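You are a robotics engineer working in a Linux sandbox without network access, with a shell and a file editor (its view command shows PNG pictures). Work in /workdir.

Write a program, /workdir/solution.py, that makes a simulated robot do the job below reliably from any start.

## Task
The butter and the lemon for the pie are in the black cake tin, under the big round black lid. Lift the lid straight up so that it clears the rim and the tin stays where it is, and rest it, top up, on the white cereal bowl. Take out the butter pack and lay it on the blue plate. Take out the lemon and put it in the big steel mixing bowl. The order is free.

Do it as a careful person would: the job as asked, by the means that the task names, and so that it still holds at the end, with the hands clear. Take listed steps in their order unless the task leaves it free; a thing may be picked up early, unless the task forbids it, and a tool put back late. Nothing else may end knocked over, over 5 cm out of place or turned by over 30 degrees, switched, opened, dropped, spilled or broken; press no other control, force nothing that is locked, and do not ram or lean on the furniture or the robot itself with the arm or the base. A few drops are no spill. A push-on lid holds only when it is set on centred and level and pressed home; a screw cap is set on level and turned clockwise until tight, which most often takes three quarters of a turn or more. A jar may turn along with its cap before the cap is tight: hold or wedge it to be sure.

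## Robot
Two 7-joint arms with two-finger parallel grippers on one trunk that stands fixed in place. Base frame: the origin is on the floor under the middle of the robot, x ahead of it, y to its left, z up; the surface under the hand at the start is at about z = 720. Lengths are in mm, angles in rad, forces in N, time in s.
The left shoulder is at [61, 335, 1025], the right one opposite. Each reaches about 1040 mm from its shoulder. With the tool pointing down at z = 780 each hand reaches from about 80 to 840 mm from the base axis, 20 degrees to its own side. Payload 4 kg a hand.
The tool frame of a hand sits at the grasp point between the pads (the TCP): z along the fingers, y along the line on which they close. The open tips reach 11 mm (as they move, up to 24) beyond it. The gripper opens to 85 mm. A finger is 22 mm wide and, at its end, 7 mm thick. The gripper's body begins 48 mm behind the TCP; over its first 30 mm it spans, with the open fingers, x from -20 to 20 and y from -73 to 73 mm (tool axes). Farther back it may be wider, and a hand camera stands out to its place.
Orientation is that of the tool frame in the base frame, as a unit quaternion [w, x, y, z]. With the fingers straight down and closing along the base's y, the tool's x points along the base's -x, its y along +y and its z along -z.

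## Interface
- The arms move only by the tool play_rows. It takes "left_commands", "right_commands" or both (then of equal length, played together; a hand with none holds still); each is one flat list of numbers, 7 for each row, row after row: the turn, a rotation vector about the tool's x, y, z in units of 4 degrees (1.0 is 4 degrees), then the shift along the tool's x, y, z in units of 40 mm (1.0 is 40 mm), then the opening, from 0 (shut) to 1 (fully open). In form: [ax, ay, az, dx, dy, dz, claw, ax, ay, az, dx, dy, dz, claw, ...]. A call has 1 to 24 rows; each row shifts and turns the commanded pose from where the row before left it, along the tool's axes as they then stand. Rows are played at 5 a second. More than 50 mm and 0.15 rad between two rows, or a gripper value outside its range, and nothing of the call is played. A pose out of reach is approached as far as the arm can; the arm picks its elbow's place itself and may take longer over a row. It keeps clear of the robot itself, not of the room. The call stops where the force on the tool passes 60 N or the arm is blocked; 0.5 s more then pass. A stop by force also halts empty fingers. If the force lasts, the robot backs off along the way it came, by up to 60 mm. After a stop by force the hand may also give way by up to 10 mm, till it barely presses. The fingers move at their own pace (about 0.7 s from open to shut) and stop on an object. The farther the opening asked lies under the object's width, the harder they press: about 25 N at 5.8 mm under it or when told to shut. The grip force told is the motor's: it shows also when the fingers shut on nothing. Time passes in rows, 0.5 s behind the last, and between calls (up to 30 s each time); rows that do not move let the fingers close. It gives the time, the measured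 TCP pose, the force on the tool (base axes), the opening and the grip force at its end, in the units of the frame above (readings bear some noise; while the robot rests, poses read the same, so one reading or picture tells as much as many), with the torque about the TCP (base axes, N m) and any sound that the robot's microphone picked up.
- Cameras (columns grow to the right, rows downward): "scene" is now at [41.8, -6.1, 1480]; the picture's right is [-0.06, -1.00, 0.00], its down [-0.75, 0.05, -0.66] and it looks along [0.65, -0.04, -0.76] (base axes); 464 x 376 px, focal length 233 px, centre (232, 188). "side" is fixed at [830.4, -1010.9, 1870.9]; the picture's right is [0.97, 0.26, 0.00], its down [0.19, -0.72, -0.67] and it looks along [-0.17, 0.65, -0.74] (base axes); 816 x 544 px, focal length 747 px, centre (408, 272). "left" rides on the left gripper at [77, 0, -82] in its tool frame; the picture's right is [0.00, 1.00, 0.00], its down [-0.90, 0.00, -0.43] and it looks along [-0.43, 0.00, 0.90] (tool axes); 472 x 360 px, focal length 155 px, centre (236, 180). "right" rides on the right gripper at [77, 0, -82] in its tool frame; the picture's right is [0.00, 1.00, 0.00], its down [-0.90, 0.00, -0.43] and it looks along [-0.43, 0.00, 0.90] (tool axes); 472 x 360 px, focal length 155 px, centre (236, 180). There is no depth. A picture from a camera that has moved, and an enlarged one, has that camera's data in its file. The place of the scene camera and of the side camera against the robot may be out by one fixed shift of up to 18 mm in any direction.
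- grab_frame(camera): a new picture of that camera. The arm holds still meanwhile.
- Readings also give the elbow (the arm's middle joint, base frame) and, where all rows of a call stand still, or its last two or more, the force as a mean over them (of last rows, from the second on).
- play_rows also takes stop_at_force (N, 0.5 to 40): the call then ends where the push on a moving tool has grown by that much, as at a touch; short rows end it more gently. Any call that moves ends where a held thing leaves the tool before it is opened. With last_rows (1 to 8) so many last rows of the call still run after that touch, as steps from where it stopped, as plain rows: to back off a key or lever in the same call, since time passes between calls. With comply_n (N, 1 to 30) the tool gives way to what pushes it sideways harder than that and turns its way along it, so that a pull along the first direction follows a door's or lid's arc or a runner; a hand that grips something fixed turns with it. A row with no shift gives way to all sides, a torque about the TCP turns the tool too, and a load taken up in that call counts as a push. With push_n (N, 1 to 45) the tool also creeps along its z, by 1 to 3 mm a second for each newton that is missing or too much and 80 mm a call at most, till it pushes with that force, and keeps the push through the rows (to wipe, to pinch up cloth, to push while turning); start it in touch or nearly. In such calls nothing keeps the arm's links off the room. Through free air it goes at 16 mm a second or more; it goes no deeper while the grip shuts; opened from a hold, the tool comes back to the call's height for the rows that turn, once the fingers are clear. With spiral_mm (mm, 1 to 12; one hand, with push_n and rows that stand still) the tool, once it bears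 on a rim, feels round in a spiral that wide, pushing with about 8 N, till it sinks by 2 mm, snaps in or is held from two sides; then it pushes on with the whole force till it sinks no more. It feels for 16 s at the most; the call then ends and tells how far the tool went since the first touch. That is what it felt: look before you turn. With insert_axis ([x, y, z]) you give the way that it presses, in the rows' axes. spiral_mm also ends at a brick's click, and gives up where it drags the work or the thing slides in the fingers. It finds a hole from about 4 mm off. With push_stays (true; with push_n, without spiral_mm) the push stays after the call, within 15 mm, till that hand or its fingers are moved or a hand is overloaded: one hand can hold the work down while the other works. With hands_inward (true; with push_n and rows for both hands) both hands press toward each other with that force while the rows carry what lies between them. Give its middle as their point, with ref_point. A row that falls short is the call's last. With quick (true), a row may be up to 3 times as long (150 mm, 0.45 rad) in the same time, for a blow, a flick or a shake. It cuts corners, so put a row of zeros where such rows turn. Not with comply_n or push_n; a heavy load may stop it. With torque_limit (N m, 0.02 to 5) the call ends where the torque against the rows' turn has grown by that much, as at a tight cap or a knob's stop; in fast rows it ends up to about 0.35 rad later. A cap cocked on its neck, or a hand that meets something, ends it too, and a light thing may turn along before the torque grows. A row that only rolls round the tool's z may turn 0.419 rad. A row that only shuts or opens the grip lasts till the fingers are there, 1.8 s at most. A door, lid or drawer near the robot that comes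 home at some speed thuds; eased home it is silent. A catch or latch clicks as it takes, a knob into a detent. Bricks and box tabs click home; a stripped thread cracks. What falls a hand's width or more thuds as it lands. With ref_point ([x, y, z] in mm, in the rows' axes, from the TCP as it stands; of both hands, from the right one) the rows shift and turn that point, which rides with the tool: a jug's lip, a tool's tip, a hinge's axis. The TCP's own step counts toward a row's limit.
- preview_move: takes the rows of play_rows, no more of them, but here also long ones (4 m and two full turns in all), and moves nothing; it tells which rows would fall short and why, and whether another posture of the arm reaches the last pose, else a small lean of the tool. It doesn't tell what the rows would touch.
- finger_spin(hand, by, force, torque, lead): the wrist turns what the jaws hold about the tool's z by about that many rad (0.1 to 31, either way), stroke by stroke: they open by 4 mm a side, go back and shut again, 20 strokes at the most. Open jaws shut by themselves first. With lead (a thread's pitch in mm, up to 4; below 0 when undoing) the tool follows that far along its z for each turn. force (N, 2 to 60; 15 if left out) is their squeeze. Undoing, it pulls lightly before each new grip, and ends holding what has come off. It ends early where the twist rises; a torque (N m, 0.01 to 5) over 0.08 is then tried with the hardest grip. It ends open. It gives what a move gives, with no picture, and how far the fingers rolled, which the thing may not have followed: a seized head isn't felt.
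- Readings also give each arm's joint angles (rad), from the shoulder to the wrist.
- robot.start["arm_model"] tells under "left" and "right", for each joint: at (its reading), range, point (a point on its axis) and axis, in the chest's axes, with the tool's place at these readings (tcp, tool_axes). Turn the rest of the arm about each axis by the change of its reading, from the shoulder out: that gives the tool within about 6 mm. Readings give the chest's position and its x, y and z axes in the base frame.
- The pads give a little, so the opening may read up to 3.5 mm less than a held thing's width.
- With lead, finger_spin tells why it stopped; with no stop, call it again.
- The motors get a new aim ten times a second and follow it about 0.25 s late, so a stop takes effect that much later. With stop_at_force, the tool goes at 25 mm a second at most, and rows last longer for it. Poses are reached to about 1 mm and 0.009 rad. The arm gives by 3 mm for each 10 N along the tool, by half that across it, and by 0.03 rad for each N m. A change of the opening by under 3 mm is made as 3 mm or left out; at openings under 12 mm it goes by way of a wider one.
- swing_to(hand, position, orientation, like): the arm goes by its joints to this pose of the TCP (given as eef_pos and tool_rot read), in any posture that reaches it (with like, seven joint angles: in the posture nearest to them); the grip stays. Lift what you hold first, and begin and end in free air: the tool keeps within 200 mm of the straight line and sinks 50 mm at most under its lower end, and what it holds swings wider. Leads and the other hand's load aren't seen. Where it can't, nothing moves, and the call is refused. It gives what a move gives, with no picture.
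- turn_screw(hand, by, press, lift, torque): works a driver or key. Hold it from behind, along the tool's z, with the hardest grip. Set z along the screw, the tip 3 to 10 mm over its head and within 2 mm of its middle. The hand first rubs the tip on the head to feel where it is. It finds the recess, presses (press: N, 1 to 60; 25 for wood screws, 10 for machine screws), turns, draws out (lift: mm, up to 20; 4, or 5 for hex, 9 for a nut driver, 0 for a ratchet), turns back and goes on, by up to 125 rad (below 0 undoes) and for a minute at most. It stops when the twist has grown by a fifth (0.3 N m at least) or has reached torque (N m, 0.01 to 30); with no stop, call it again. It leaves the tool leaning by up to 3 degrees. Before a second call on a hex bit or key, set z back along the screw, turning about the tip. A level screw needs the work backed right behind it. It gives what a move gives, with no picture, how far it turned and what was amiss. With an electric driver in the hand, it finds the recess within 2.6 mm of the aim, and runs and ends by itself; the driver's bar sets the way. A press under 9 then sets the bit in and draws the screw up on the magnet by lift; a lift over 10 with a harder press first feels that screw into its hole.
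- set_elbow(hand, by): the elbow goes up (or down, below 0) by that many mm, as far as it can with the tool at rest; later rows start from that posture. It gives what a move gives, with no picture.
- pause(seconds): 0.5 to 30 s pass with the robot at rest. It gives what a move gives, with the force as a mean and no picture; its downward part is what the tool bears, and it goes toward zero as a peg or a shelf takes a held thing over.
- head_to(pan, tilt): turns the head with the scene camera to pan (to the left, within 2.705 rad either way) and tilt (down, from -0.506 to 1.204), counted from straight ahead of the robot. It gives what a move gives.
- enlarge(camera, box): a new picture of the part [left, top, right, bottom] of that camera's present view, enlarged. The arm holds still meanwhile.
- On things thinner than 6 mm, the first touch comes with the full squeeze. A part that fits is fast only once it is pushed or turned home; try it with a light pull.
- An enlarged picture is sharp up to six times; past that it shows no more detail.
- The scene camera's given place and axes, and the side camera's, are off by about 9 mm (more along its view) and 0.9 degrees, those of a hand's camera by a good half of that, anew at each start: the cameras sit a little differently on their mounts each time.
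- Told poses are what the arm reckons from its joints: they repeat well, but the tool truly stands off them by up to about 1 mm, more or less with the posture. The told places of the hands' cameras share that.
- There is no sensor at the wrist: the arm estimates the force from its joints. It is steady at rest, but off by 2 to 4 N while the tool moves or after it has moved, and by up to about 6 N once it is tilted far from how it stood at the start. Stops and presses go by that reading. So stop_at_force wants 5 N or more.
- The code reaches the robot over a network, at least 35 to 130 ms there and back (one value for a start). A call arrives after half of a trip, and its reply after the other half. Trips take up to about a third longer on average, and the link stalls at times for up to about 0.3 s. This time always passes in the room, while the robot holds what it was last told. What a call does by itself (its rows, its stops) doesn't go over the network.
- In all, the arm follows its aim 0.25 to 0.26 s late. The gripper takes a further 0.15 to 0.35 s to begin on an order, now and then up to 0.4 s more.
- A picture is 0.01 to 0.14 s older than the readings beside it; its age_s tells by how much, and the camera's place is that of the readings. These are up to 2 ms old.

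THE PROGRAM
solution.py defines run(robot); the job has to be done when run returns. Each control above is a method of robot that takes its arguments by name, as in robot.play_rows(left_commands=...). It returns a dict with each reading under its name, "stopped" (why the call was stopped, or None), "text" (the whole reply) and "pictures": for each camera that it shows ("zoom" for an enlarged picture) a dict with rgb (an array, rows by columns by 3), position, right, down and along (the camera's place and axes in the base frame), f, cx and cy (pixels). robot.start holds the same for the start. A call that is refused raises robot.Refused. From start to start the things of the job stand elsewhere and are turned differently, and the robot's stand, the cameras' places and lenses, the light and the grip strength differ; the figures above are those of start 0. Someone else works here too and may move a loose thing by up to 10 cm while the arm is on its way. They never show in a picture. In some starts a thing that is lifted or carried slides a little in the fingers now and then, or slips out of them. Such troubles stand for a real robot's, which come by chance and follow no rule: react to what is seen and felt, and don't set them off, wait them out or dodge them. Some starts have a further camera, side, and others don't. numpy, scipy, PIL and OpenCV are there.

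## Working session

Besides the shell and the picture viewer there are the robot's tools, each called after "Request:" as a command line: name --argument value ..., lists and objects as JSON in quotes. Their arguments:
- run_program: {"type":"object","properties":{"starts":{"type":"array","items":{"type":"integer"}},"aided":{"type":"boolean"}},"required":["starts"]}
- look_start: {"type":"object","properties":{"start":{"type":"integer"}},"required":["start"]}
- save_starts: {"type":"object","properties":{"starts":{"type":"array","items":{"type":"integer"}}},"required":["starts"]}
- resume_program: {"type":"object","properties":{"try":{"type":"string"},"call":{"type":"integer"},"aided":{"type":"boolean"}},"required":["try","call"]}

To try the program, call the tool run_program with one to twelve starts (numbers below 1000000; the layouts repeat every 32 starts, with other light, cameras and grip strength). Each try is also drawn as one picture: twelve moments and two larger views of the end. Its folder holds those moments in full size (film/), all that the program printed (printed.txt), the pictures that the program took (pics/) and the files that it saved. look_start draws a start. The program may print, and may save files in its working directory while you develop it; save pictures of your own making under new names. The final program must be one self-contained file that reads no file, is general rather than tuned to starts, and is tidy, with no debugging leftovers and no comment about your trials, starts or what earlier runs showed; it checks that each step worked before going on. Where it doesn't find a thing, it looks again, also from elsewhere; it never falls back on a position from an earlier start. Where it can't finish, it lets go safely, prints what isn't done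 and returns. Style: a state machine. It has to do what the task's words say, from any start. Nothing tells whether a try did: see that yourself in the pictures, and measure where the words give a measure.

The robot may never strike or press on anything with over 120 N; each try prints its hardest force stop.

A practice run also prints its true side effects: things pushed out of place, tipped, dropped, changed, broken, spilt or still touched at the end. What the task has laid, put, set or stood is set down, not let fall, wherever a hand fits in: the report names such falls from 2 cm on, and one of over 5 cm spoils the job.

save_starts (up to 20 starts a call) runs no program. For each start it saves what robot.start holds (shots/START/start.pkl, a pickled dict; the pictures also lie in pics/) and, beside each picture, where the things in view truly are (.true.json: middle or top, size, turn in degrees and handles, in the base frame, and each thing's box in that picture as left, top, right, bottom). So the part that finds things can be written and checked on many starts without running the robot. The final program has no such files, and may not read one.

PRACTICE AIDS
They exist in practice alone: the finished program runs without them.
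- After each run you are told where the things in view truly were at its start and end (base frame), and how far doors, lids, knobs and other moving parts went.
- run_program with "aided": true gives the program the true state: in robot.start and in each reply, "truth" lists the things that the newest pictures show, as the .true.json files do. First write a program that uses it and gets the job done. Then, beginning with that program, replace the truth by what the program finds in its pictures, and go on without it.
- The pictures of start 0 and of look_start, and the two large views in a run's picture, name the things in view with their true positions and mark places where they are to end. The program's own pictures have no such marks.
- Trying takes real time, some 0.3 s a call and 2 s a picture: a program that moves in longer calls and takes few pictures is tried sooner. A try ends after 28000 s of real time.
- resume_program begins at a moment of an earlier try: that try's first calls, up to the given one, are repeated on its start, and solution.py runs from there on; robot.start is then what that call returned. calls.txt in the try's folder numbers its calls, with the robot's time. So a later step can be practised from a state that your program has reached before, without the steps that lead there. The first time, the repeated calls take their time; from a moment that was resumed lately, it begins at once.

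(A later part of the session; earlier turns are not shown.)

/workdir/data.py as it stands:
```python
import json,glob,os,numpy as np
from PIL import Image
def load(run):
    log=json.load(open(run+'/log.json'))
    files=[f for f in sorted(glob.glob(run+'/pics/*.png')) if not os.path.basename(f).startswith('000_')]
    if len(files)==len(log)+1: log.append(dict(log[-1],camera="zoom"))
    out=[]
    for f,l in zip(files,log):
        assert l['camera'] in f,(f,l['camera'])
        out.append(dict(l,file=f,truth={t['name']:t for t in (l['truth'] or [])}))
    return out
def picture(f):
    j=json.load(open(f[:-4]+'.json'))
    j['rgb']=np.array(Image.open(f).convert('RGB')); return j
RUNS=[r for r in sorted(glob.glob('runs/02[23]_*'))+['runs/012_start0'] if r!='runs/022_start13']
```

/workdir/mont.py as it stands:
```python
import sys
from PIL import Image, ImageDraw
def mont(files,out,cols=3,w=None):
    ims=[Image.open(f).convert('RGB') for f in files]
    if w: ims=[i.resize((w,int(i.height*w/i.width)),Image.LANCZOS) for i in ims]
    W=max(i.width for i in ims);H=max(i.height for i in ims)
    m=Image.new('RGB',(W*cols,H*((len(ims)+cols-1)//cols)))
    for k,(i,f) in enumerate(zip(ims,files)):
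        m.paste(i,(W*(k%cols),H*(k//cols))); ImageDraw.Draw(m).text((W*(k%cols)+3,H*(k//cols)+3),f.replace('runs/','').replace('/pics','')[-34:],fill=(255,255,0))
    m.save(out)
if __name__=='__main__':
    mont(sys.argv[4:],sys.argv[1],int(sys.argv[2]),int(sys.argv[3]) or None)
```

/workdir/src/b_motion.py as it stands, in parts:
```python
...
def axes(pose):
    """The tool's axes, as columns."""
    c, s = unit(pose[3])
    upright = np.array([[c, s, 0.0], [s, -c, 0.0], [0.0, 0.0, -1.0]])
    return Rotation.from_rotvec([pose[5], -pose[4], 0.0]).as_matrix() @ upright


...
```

View /workdir/v/a.png

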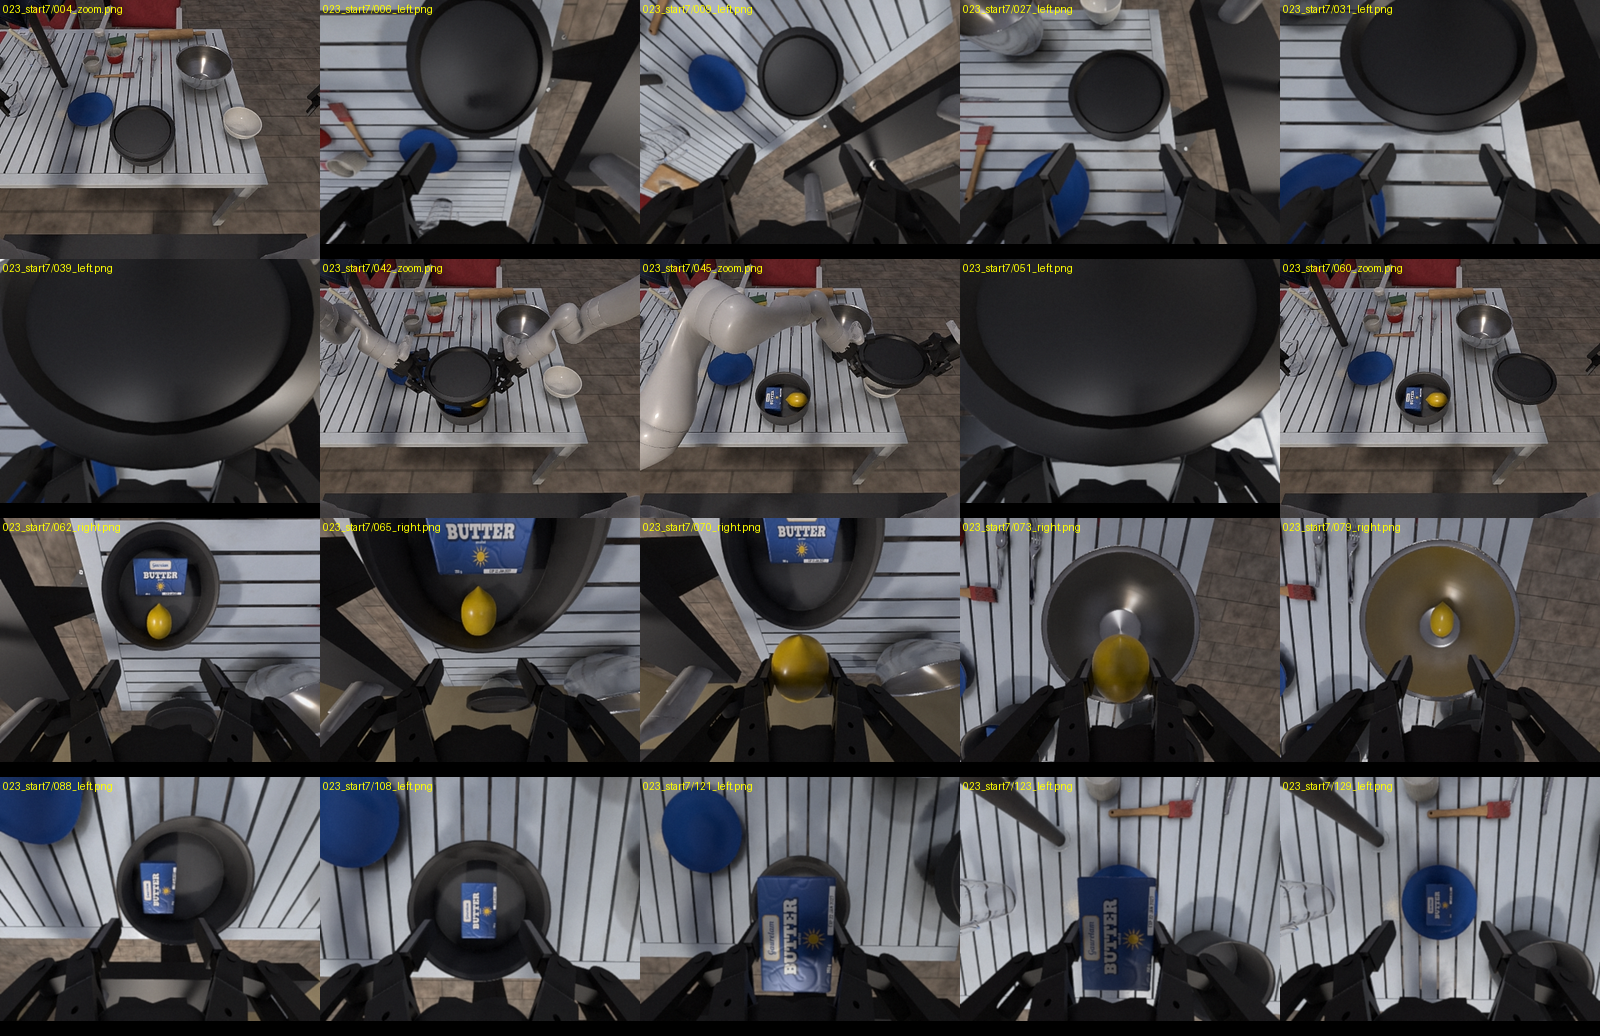

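```bash
cd /workdir && cat > src/d_view.py <<'E'
# ---------------------------------------------------------------- pictures

class View:
    """A picture and its camera. The mount is the camera's error: a shift and a turn, in its own axes."""

    def __init__(self, camera, picture, mount):
        self.camera, self.mount = camera, mount
        self.rgb = np.asarray(picture["rgb"], np.float32)
        self.told_origin = np.array(picture["position"], float)
        self.told_axes = np.column_stack([picture[name] for name in ("right", "down", "along")]).astype(float)
        self.focal, self.centre = picture["f"], np.array([picture["cx"], picture["cy"]]) - 0.5

    def frame(self, mount=None):
        mount = self.mount if mount is None else mount
        return (self.told_origin + self.told_axes @ mount[:3],
                self.told_axes @ Rotation.from_rotvec(mount[3:]).as_matrix())

    def project(self, points):
        origin, turn = self.frame()
        seen = (points - origin) @ turn
        return self.centre + self.focal * seen[..., :2] / np.maximum(seen[..., 2:], 1.0)

    def on_level(self, pixels, z, mount=None):
        """Where the rays through the pixels meet the level z."""
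        origin, turn = self.frame(mount)
        rays = np.column_stack([(pixels - self.centre) / self.focal, np.ones(len(pixels))]) @ turn.T
        return origin + rays * ((z - origin[2]) / np.minimum(rays[:, 2], -0.05))[:, None]

    def mm_per_pixel(self, point):
        origin, turn = self.frame()
        return max((point - origin) @ turn[:, 2], 40.0) / self.focal

    def sample(self, points, spacing):
        """The colours at a grid of points so far apart, and which of them lie in the picture."""
        pixels = self.project(points).astype(np.float32)
        blur = 0.5 * spacing / self.mm_per_pixel(points.mean(axis=(0, 1)))
        rgb = cv2.GaussianBlur(self.rgb, (0, 0), max(blur, 0.5))
        inside = ((pixels > 1) & (pixels < np.array(rgb.shape[1::-1]) - 2)).all(axis=-1)
        return cv2.remap(rgb, pixels[..., 0], pixels[..., 1], cv2.INTER_LINEAR, borderMode=cv2.BORDER_REPLICATE), inside
E
cat > t_prof.py <<'E'
exec(open('src/a_head.py').read()+open('src/b_motion.py').read()+open('src/c_plan.py').read()+open('src/d_view.py').read())
from data import *
from mont import mont
# rectified views of each thing with true centre
def rect(f,c,z,R,mm):
    v=View('x',picture(f),np.zeros(6)); g=np.arange(-R,R,mm); X,Y=np.meshgrid(-g,-g,indexing='ij')
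    im,ins=v.sample(np.stack([c[0]+X,c[1]+Y,X*0+z],-1),mm); return (im*ins[...,None]).astype(np.uint8)
rows=[]
for tag,cam,name,z,R in (('calib','left','pail lid',826,150),('tin view','left','cake tin',795,150),('over steel','right','steel mixing bowl',845,150),('survey','zoom','cereal bowl',788,150),('butter put','left','side plate',740,150),('over bowl','zoom','cereal bowl',788,150)):
    ims=[]
    for r in ['runs/023_start%d'%k for k in (1,4,5,6,8,13,14,15)]:
        d=load(r); x=[x for x in d if x['tag']==tag and x['camera']==cam][0]
        t=[y['truth'][name] for y in d if name in y['truth']][0]
        ims.append(rect(x['file'],t['centre'],z,R,1.5))
    rows.append(np.hstack(ims))
Image.fromarray(np.vstack(rows)).save('v/a.png')
E
python3 t_prof.py
```

```text
(no output)
```

View /workdir/v/a.png

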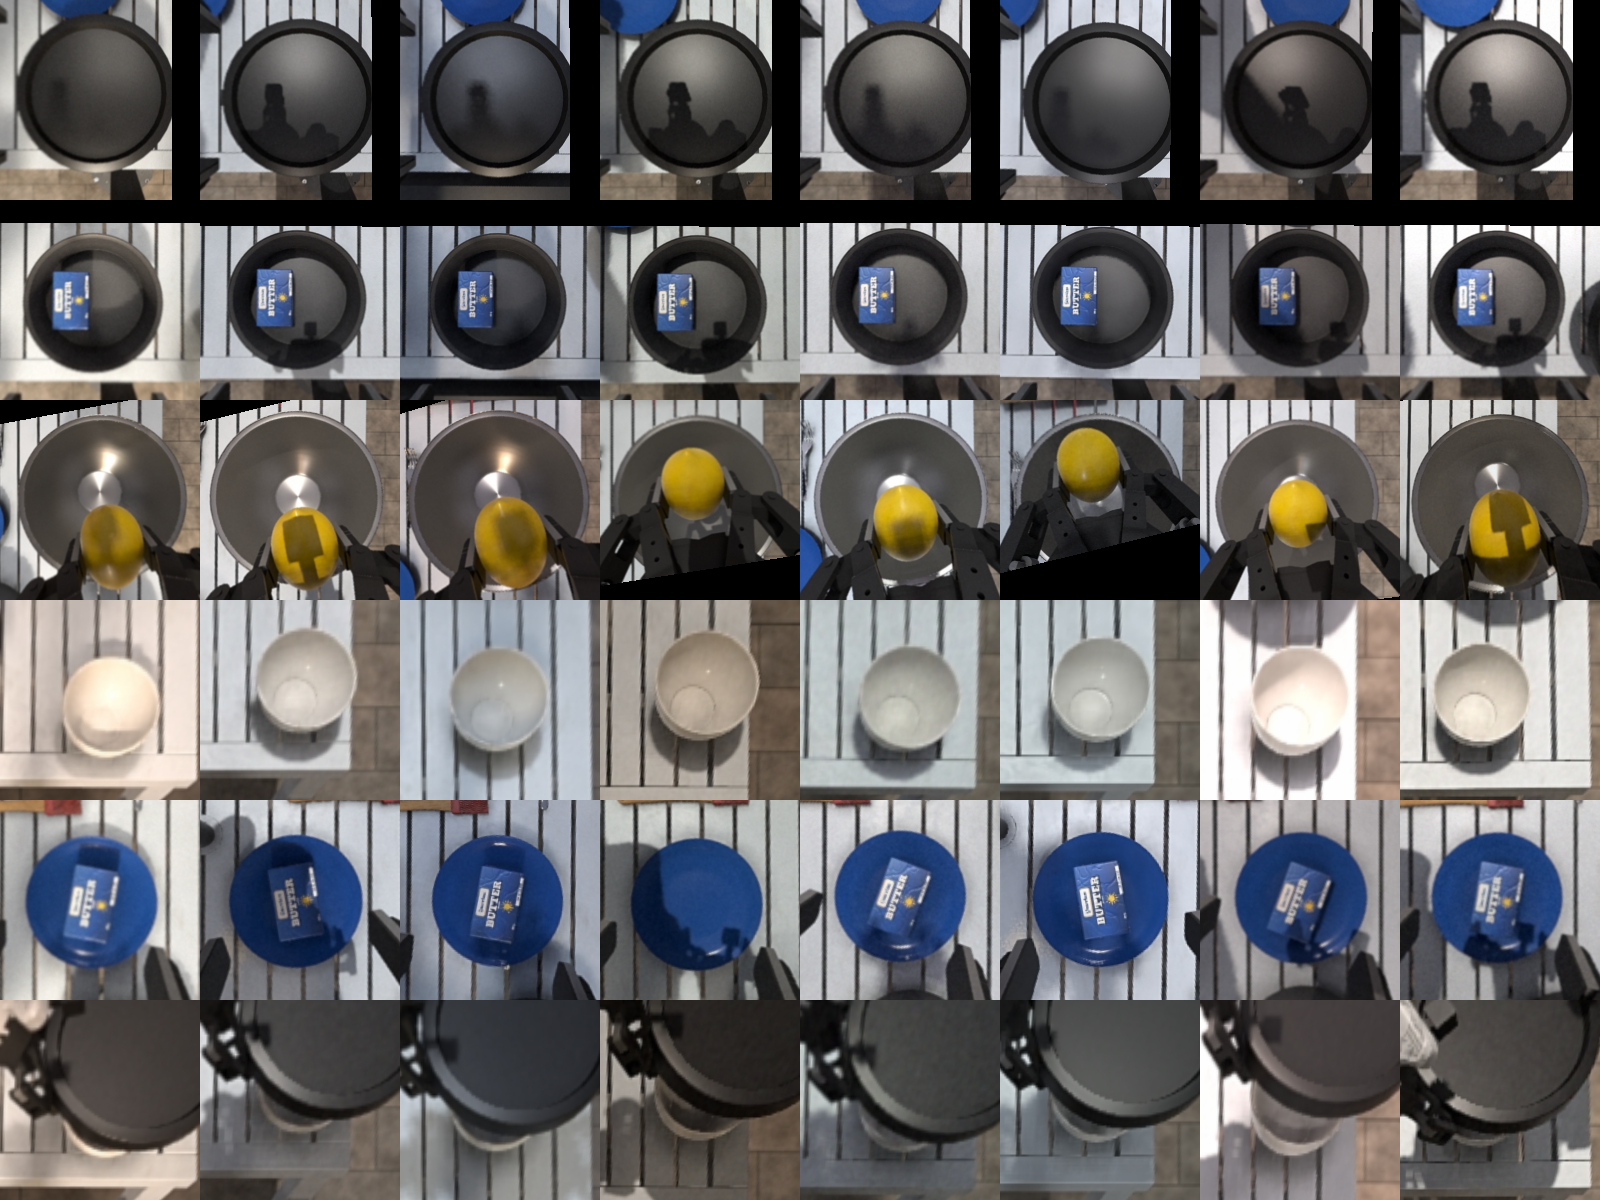

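```bash
cd /workdir && cat > src/d_round.py <<'E'

def blueness(rgb):
    return np.clip(((rgb[..., 2] - rgb[..., 0]) / (rgb[..., 2] + rgb[..., 0] + 12) - 0.2) / 0.15, 0, 1)


def yellowness(rgb):
    level = np.minimum(rgb[..., 0], 1.25 * rgb[..., 1])
    return np.clip(((level - rgb[..., 2]) / (level + rgb[..., 2] + 16) - 0.35) / 0.2, 0, 1)


def likeness(colour, rgb, white):
    """How well each pixel suits a colour, from 0 to 1."""
    if colour == "blue":
        return blueness(rgb)
    level = rgb.mean(axis=-1) / white
    shade = {"black": (0.65 - level) / 0.25, "white": (level - 0.35) / 0.25, "steel": 0.85 + 0 * level}[colour]
    saturation = np.ptp(rgb, axis=-1) / (rgb.max(axis=-1) + 25)
    return np.clip(shade, 0, 1) * np.clip((0.45 - saturation) / 0.2, 0, 1)


def level_grid(middle, reach, z, spacing):
    x, y = (np.arange(m - r, m + r, spacing) for m, r in zip(middle, np.broadcast_to(reach, 2)))
    return np.stack(np.broadcast_arrays(x[:, None], y[None, :], float(z)), axis=-1)


def round_scores(view, thing, z, middle, reach):
    """For each place on a level, how much the picture there looks like the thing."""
    spacing = 2.5
    grid = level_grid(middle, reach + thing.radius + 10, z + thing.height, spacing)
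    rgb, inside = view.sample(grid, spacing)
    along_x, along_y = np.gradient(cv2.GaussianBlur(np.log(rgb + 25), (0, 0), 0.7), axis=(0, 1))
    slope = along_x + 1j * along_y
    edges = inside * (slope ** 2).sum(axis=-1) / ((np.abs(slope) ** 2).sum(axis=-1) + EDGE_FLOOR)
    steps = np.arange(-int(thing.radius / spacing) - 3, int(thing.radius / spacing) + 4) * spacing
    offset = steps[:, None] + 1j * steps[None, :]
    ring = np.exp(-0.5 * ((np.abs(offset) - thing.radius) / spacing) ** 2)
    disc = 1.0 * (np.abs(offset) < 0.9 * thing.radius)

    def average(image, weights, factor=1.0):
        return cv2.filter2D(image.astype(np.float32), -1, weights * factor / weights.sum(), borderType=cv2.BORDER_CONSTANT)

    outward = np.exp(2j * np.angle(offset))
    roundness = average(edges.real, ring, outward.real) + average(edges.imag, ring, outward.imag)
    roundness /= np.maximum(average(inside, ring), 0.7)
    colour = average(inside * likeness(thing.colour, rgb, np.percentile(view.rgb.mean(axis=-1), 93)), disc)
    colour /= np.maximum(average(inside, disc), 0.7)
    border = len(steps) // 2
    return tuple(a[border:-border, border:-border] for a in (grid, roundness, colour))

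EDGE_FLOOR = 0.002
E
cat > t_round.py <<'E'
import sys,time
exec(open('src/a_head.py').read()+open('src/b_motion.py').read()+open('src/c_plan.py').read()+open('src/d_view.py').read()+open('src/d_round.py').read())
from data import *
R=namedtuple('R','name radius height colour')
TH={'pail lid':R('lid',120,31,'black'),'cake tin':R('tin',104,75,'black'),'cereal bowl':R('c',74,68,'white'),'side plate':R('p',99.5,20,'blue'),'steel mixing bowl':R('s',128,125,'steel')}
D={r:load(r) for r in RUNS}
def case(tag,cam,name,wide):
    res=[]
    for r,d in D.items():
        for x in [x for x in d if x['tag']==tag and x['camera']==cam][:1]:
            t=x['truth'].get(name) or [y['truth'][name] for y in d if name in y['truth']][0]
            z=t['foot_top_z'][0]; c=np.array(t['centre'][:2])
            v=View(cam,picture(x['file']),np.zeros(6))
            grid,ro,co=round_scores(v,TH[name],z,np.array([650,50.]) if wide else c,np.array([480,520.]) if wide else 130)
            s=ro*(0.2+0.8*co)
            dist=np.hypot(grid[...,0]-c[0],grid[...,1]-c[1])
            i=np.unravel_index(np.argmax(np.where(dist<35,s,-9)),s.shape)
            d2=np.hypot(*(grid[...,:2]-grid[i][:2]).transpose(2,0,1))
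            j=np.unravel_index(np.argmax(np.where(d2>25,s,-9)),s.shape)
            res.append((s[i],s[j],ro[i],co[i],dist[i],int(r.split('start')[1])))
    a=np.array(res); w=np.argmin(a[:,0]-a[:,1])
    print('%-11s %-5s %-8s n%2d true %.2f/%.2f false %.2f/%.2f ring min %.2f col min %.2f err %.0f/%.0f worst margin %.2f @%d'%(tag,cam,name[:8],len(a),a[:,0].min(),np.median(a[:,0]),a[:,1].max(),np.median(a[:,1]),a[:,2].min(),a[:,3].min(),np.median(a[:,4]),a[:,4].max(),a[w,0]-a[w,1],a[w,5]))
if __name__=='__main__':
  for EDGE_FLOOR in map(float,sys.argv[1:]):
    print(EDGE_FLOOR); t0=time.time()
    for n in ('pail lid','cereal bowl','side plate','steel mixing bowl'): case('survey','zoom',n,True)
    case('survey','scene','cereal bowl',True)
    case('open','zoom','cake tin',True); case('open','zoom','pail lid',True); case('lifted','zoom','cereal bowl',False)
    case('calib','left','pail lid',False); case('lid150','right','pail lid',False); case('lid29','right','pail lid',False)
    case('tin view','right','cake tin',False); case('hover butter','left','cake tin',False); case('over steel','right','steel mixing bowl',False); case('butter put','left','side plate',False); case('held butter','left','side plate',False)
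    print(time.time()-t0)
E
python3 t_round.py 0.002 0.0005
```

```text
0.002
survey      zoom  pail lid n18 true 0.45/0.74 false 0.62/0.53 ring min 0.71 col min 0.47 err 14/33 worst margin 0.02 @3
survey      zoom  cereal b n18 true 0.40/0.68 false 0.43/0.35 ring min 0.40 col min 0.99 err 18/32 worst margin 0.08 @9
survey      zoom  side pla n18 true 0.34/0.70 false 0.48/0.32 ring min 0.47 col min 0.63 err 22/35 worst margin 0.17 @1
survey      zoom  steel mi n18 true 0.25/0.59 false 0.65/0.43 ring min 0.28 col min 0.85 err 18/35 worst margin -0.41 @6
survey      scene cereal b n18 true 0.35/0.65 false 0.45/0.36 ring min 0.35 col min 1.00 err 17/32 worst margin -0.00 @9
open        zoom  cake tin n16 true 0.45/0.54 false 0.77/0.71 ring min 0.64 col min 0.56 err 14/34 worst margin -0.28 @15
open        zoom  pail lid n16 true 0.70/0.78 false 0.64/0.50 ring min 0.72 col min 0.88 err 14/32 worst margin 0.06 @6
lifted      zoom  cereal b n18 true 0.11/0.64 false 0.40/0.31 ring min 0.13 col min 0.79 err 19/32 worst margin -0.09 @10
calib       left  pail lid n18 true 0.45/0.59 false 0.57/0.44 ring min 0.52 col min 0.78 err 6/27 worst margin 0.02 @8
lid150      right pail lid n18 true 0.48/0.68 false 0.57/0.47 ring min 0.52 col min 0.89 err 7/18 worst margin 0.06 @14
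lid29       right pail lid n18 true 0.37/0.72 false 0.60/0.48 ring min 0.40 col min 0.91 err 13/27 worst margin 0.01 @9
tin view    right cake tin n16 true 0.47/0.64 false 0.41/0.38 ring min 0.61 col min 0.66 err 5/10 worst margin 0.07 @2
hover butter left  cake tin n16 true 0.48/0.61 false 0.43/0.30 ring min 0.53 col min 0.84 err 5/13 worst margin 0.19 @15
over steel  right steel mi n16 true 0.24/0.38 false 0.34/0.20 ring min 0.32 col min 0.60 err 8/18 worst margin 0.03 @10
butter put  left  side pla n10 true 0.64/0.69 false 0.32/0.23 ring min 0.73 col min 0.83 err 5/13 worst margin 0.42 @5
held butter left  side pla n10 true 0.34/0.81 false 0.49/0.38 ring min 0.48 col min 0.63 err 9/12 worst margin 0.11 @5
37.42374348640442
0.0005
survey      zoom  pail lid n18 true 0.47/0.78 false 0.67/0.60 ring min 0.75 col min 0.47 err 15/33 worst margin -0.02 @3
survey      zoom  cereal b n18 true 0.54/0.77 false 0.56/0.44 ring min 0.54 col min 0.99 err 18/32 worst margin 0.19 @9
survey      zoom  side pla n18 true 0.35/0.74 false 0.56/0.37 ring min 0.50 col min 0.63 err 22/35 worst margin 0.17 @1
survey      zoom  steel mi n18 true 0.25/0.63 false 0.68/0.49 ring min 0.29 col min 0.85 err 18/35 worst margin -0.43 @6
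survey      scene cereal b n18 true 0.43/0.75 false 0.56/0.45 ring min 0.43 col min 1.00 err 17/32 worst margin 0.05 @9
open        zoom  cake tin n16 true 0.49/0.56 false 0.82/0.76 ring min 0.70 col min 0.56 err 15/34 worst margin -0.30 @15
open        zoom  pail lid n16 true 0.75/0.83 false 0.69/0.55 ring min 0.76 col min 0.88 err 14/32 worst margin 0.06 @6
lifted      zoom  cereal b n18 true 0.12/0.74 false 0.51/0.41 ring min 0.14 col min 0.79 err 19/32 worst margin -0.10 @10
calib       left  pail lid n18 true 0.47/0.62 false 0.56/0.47 ring min 0.55 col min 0.78 err 7/27 worst margin 0.04 @2
lid150      right pail lid n18 true 0.51/0.76 false 0.62/0.51 ring min 0.56 col min 0.89 err 7/18 worst margin 0.07 @14
lid29       right pail lid n18 true 0.39/0.78 false 0.65/0.51 ring min 0.41 col min 0.91 err 11/27 worst margin 0.03 @9
tin view    right cake tin n16 true 0.50/0.65 false 0.46/0.43 ring min 0.65 col min 0.66 err 5/12 worst margin 0.08 @2
hover butter left  cake tin n16 true 0.50/0.64 false 0.47/0.32 ring min 0.55 col min 0.84 err 5/16 worst margin 0.15 @15
over steel  right steel mi n16 true 0.28/0.41 false 0.36/0.22 ring min 0.36 col min 0.60 err 8/18 worst margin 0.03 @10
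butter put  left  side pla n10 true 0.67/0.72 false 0.36/0.27 ring min 0.76 col min 0.83 err 5/13 worst margin 0.40 @1
held butter left  side pla n10 true 0.35/0.85 false 0.58/0.44 ring min 0.50 col min 0.63 err 8/12 worst margin 0.11 @5
38.54656505584717
```

```bash
cd /workdir && cat > t_prof.py <<'E'
exec(open('src/a_head.py').read()+open('src/b_motion.py').read()+open('src/c_plan.py').read()+open('src/d_view.py').read())
from data import *
def rect(f,c,z,R,mm):
    v=View('x',picture(f),np.zeros(6)); g=np.arange(-R,R,mm); X,Y=np.meshgrid(-g,-g,indexing='ij')
    im,ins=v.sample(np.stack([c[0]+X,c[1]+Y,X*0+z],-1),mm); return (255*((im*ins[...,None])/255)**0.6).astype(np.uint8)
rows=[]
for specs in ([('survey','zoom','pail lid',826,k) for k in (1,3,6,8)],[('lid150','right','pail lid',826,14),('lid29','right','pail lid',826,8),('calib','left','pail lid',826,8),('calib','right','pail lid',826,5)],[('survey','zoom','steel mixing bowl',845,6),('survey','zoom','steel mixing bowl',845,1),('lemon put','right','steel mixing bowl',845,5),('tin view','right','cake tin',795,1)]):
    ims=[]
    for tag,cam,name,z,k in specs:
        d=load('runs/023_start%d'%k); x=[x for x in d if x['tag']==tag and x['camera']==cam][0]
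        t=[y['truth'][name] for y in d if name in y['truth']][0]
        ims.append(rect(x['file'],t['centre'],z,180,1.0))
    rows.append(np.hstack(ims))
Image.fromarray(np.vstack(rows)).save('v/a.png')
E
python3 t_prof.py
```

```text
(no output)
```

View /workdir/v/a.png

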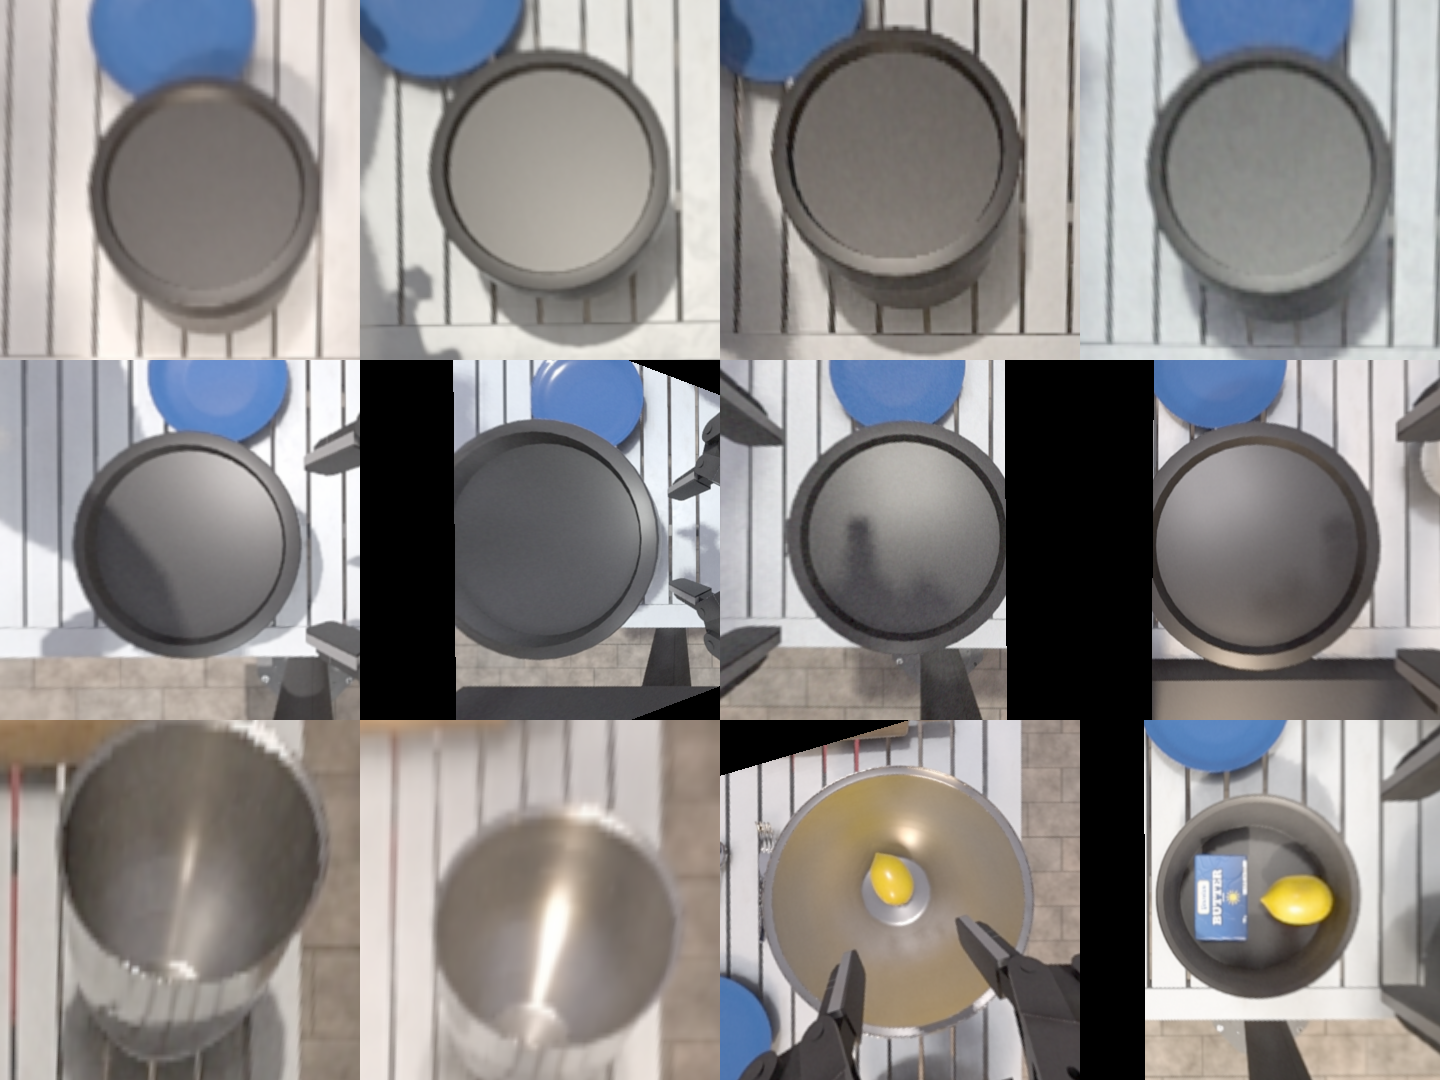

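```bash
cd /workdir && ls && wc -l src/* && cat src/a_head.py src/b_motion.py
```

```text
data.py
ex.py
lay.py
lib.py
mont.py
pics
runs
shots
solution.py
src
start0
t_plan.py
t_plan2.py
t_plan3.py
t_prof.py
t_round.py
v
   42 src/a_head.py
  146 src/b_motion.py
  223 src/c_plan.py
   50 src/d_round.py
   41 src/d_truth.py
   39 src/d_view.py
  223 src/e_job0.py
  764 total
"""Lift the lid off the cake tin onto the cereal bowl, then put the lemon into the steel
bowl and the butter on the blue plate.

The lid is carried by both hands, cradled on their open fingers. The head camera finds
things roughly; the hand cameras, calibrated against the lid, measure them.
Lengths are in mm and angles in rad, in the base frame. A hand pose is the vector
[x, y, z, yaw, lean_x, lean_y]: the yaw of the camera's side of the hand, and the
direction and angle by which the fingers lean from straight down.
"""
import itertools
from collections import namedtuple

import cv2
import numpy as np
from scipy import ndimage
from scipy.optimize import least_squares
from scipy.spatial.transform import Rotation

HANDS = ("left", "right")
UP = np.array([0.0, 0.0, 1.0])
TABLE = 720.0
TRAVEL_Z = 920.0            # a hand and its load pass over everything at this height
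deg = np.radians


class Trouble(Exception):
    """A step did not work out."""


def unit(angle):
    return np.array([np.cos(angle), np.sin(angle)])


def bearing(vector):
    return np.arctan2(vector[1], vector[0])


def distance(a, b):
    """Horizontal distance."""
    return float(np.hypot(a[0] - b[0], a[1] - b[1]))


# ---------------------------------------------------------------- poses and motion

SHOULDER = {"left": np.array([60.0, 330.0, 1025.0]), "right": np.array([60.0, -330.0, 1025.0])}
WRIST_TO_TCP = 309.5
ARM_SPAN = (280.0, 731.0)                               # shoulder to wrist
MIDDLE_YAW = {"left": deg(320), "right": deg(40)}       # the middle of the last joint's range
YAW_SPAN = deg(125)
FULL_GAP = 85.0
PARK = {"left": np.array([350.0, 400.0, 1060.0, deg(230), 0.0, 0.0]),
        "right": np.array([350.0, -420.0, 1060.0, deg(130), 0.0, 0.0])}


def axes(pose):
    """The tool's axes, as columns."""
    c, s = unit(pose[3])
    upright = np.array([[c, s, 0.0], [s, -c, 0.0], [0.0, 0.0, -1.0]])
    return Rotation.from_rotvec([pose[5], -pose[4], 0.0]).as_matrix() @ upright


def hand_yaw(hand, yaw):
    """The same direction, counted within the hand's own range."""
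    return MIDDLE_YAW[hand] + (yaw - MIDDLE_YAW[hand] + np.pi) % (2 * np.pi) - np.pi


def pose_from_axes(hand, position, tool):
    z = tool[:, 2]
    lean = unit(bearing(z)) * np.arccos(np.clip(-z[2], -1, 1))
    upright = Rotation.from_rotvec([-lean[1], lean[0], 0.0]).as_matrix() @ tool
    return np.array([*position, hand_yaw(hand, bearing(upright[:, 0])), *lean])


def pose_with(point, in_tool, yaw, lean):
    """The pose that brings a point of the tool frame to a point of the room."""
    pose = np.array([0.0, 0.0, 0.0, yaw, *lean])
    pose[:3] = point - axes(pose) @ in_tool
    return pose


def raised(pose, by):
    return pose + np.array([0, 0, by, 0, 0, 0])


def arm_stretch(hand, pose):
    return np.linalg.norm(pose[:3] - WRIST_TO_TCP * axes(pose)[:, 2] - SHOULDER[hand])


def reach_margin(hand, pose):
    """How far the wrist stays within the arm's span; negative if the pose is out of reach."""
    if abs(pose[3] - MIDDLE_YAW[hand]) > YAW_SPAN:
        return -100.0
    stretch = arm_stretch(hand, pose)
    return min(stretch - ARM_SPAN[0], ARM_SPAN[1] - stretch)


def within_reach(hand, pose):
    """The pose, drawn toward the shoulder if it lies too far out."""
    pose = pose.copy()
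    while arm_stretch(hand, pose) > ARM_SPAN[1]:
        pose[:2] += 2.0 * unit(bearing(SHOULDER[hand] - pose[:3]))
    return pose


def eased(rows):
    """Fractions of a way that starts and ends gently; no step is over 1.5 / rows."""
    u = np.linspace(0, 1, max(int(np.ceil(rows)), 1) + 1)
    return 3 * u ** 2 - 2 * u ** 3


class Arms:
    """Moves the hands and keeps the newest readings."""

    def __init__(self, robot):
        self.robot = robot
        self.now = robot.start
        self.opening = {hand: min(self.gap(hand), FULL_GAP) for hand in HANDS}

    def pose(self, hand):
        w, x, y, z = self.now[hand + "_tool_rot"]
        return pose_from_axes(hand, self.now[hand + "_eef_pos"], Rotation.from_quat([x, y, z, w]).as_matrix())

    def gap(self, hand):
        return self.now[hand + "_finger_gap"]

    def force(self, hand):
        return np.array(self.now[hand + "_ft_force"])

    def rows(self, hand, path):
        rows = []
        for a, b in zip(path, path[1:]):
            tool = axes(a)
            turn = Rotation.from_matrix(tool.T @ axes(b)).as_rotvec() / deg(4)
            rows.append([*turn, *(tool.T @ (b[:3] - a[:3]) / 40), self.opening[hand] / FULL_GAP])
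        return np.array(rows)

    def follow(self, paths, **options):
        """Play paths of equal length, each from its first pose on. True if nothing stopped them."""
        rows = {hand: self.rows(hand, path) for hand, path in paths.items()}
        count = len(next(iter(rows.values())))
        for part in np.array_split(np.arange(count), -(-count // 24)):
            commands = {hand + "_commands": rows[hand][part].ravel().tolist() for hand in rows}
            self.now = self.robot.play_rows(**commands, **options)
            if self.now["stopped"]:
                return False
        return True

    def attempt(self, goals, step=45.0, **options):
        """Move the hands straight to their goals. True if they got there."""
        starts = {hand: self.pose(hand) for hand in goals}
        ways = {hand: goals[hand] - starts[hand] for hand in goals}
        rows = max(max(np.linalg.norm(way[:3]) / step, (abs(way[3]) + np.hypot(*way[4:])) / 0.14)
                   for way in ways.values())
        paths = {hand: [starts[hand] + s * ways[hand] for s in eased(1.5 * rows)] for hand in goals}
        return self.follow(paths, **options) and self.near(goals)

    def near(self, goals, tolerance=5.0):
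        errors = [self.pose(hand) - goal for hand, goal in goals.items()]
        return all(np.linalg.norm(e[:3]) < tolerance and np.abs(e[3:]).max() < 0.05 for e in errors)

    def move(self, goals, step=45.0):
        """Move the hands through free air; a move that merely falls short is tried once more."""
        for _ in range(2):
            if self.attempt(goals, step):
                return
            if self.now["stopped"]:
                break
        raise Trouble("a hand did not get to its place: %s" % (self.now["stopped"] or "out of reach"))

    def rise(self, hands):
        """Bring those of the hands that are low straight up to the travelling height."""
        poses = {hand: self.pose(hand) for hand in hands}
        goals = {hand: within_reach(hand, raised(pose, TRAVEL_Z - pose[2]))
                 for hand, pose in poses.items() if pose[2] < TRAVEL_Z - 10}
        if goals:
            self.move(goals, step=35.0)

    def park(self, hands=HANDS):
        self.rise(hands)
        goals = {hand: PARK[hand] for hand in hands if not self.near({hand: PARK[hand]})}
        if goals:
            self.move(goals)

    def set_gap(self, hand, gap):
        self.opening[hand] = float(np.clip(gap, 0, FULL_GAP))
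        self.follow({hand: [self.pose(hand)] * 2})
```

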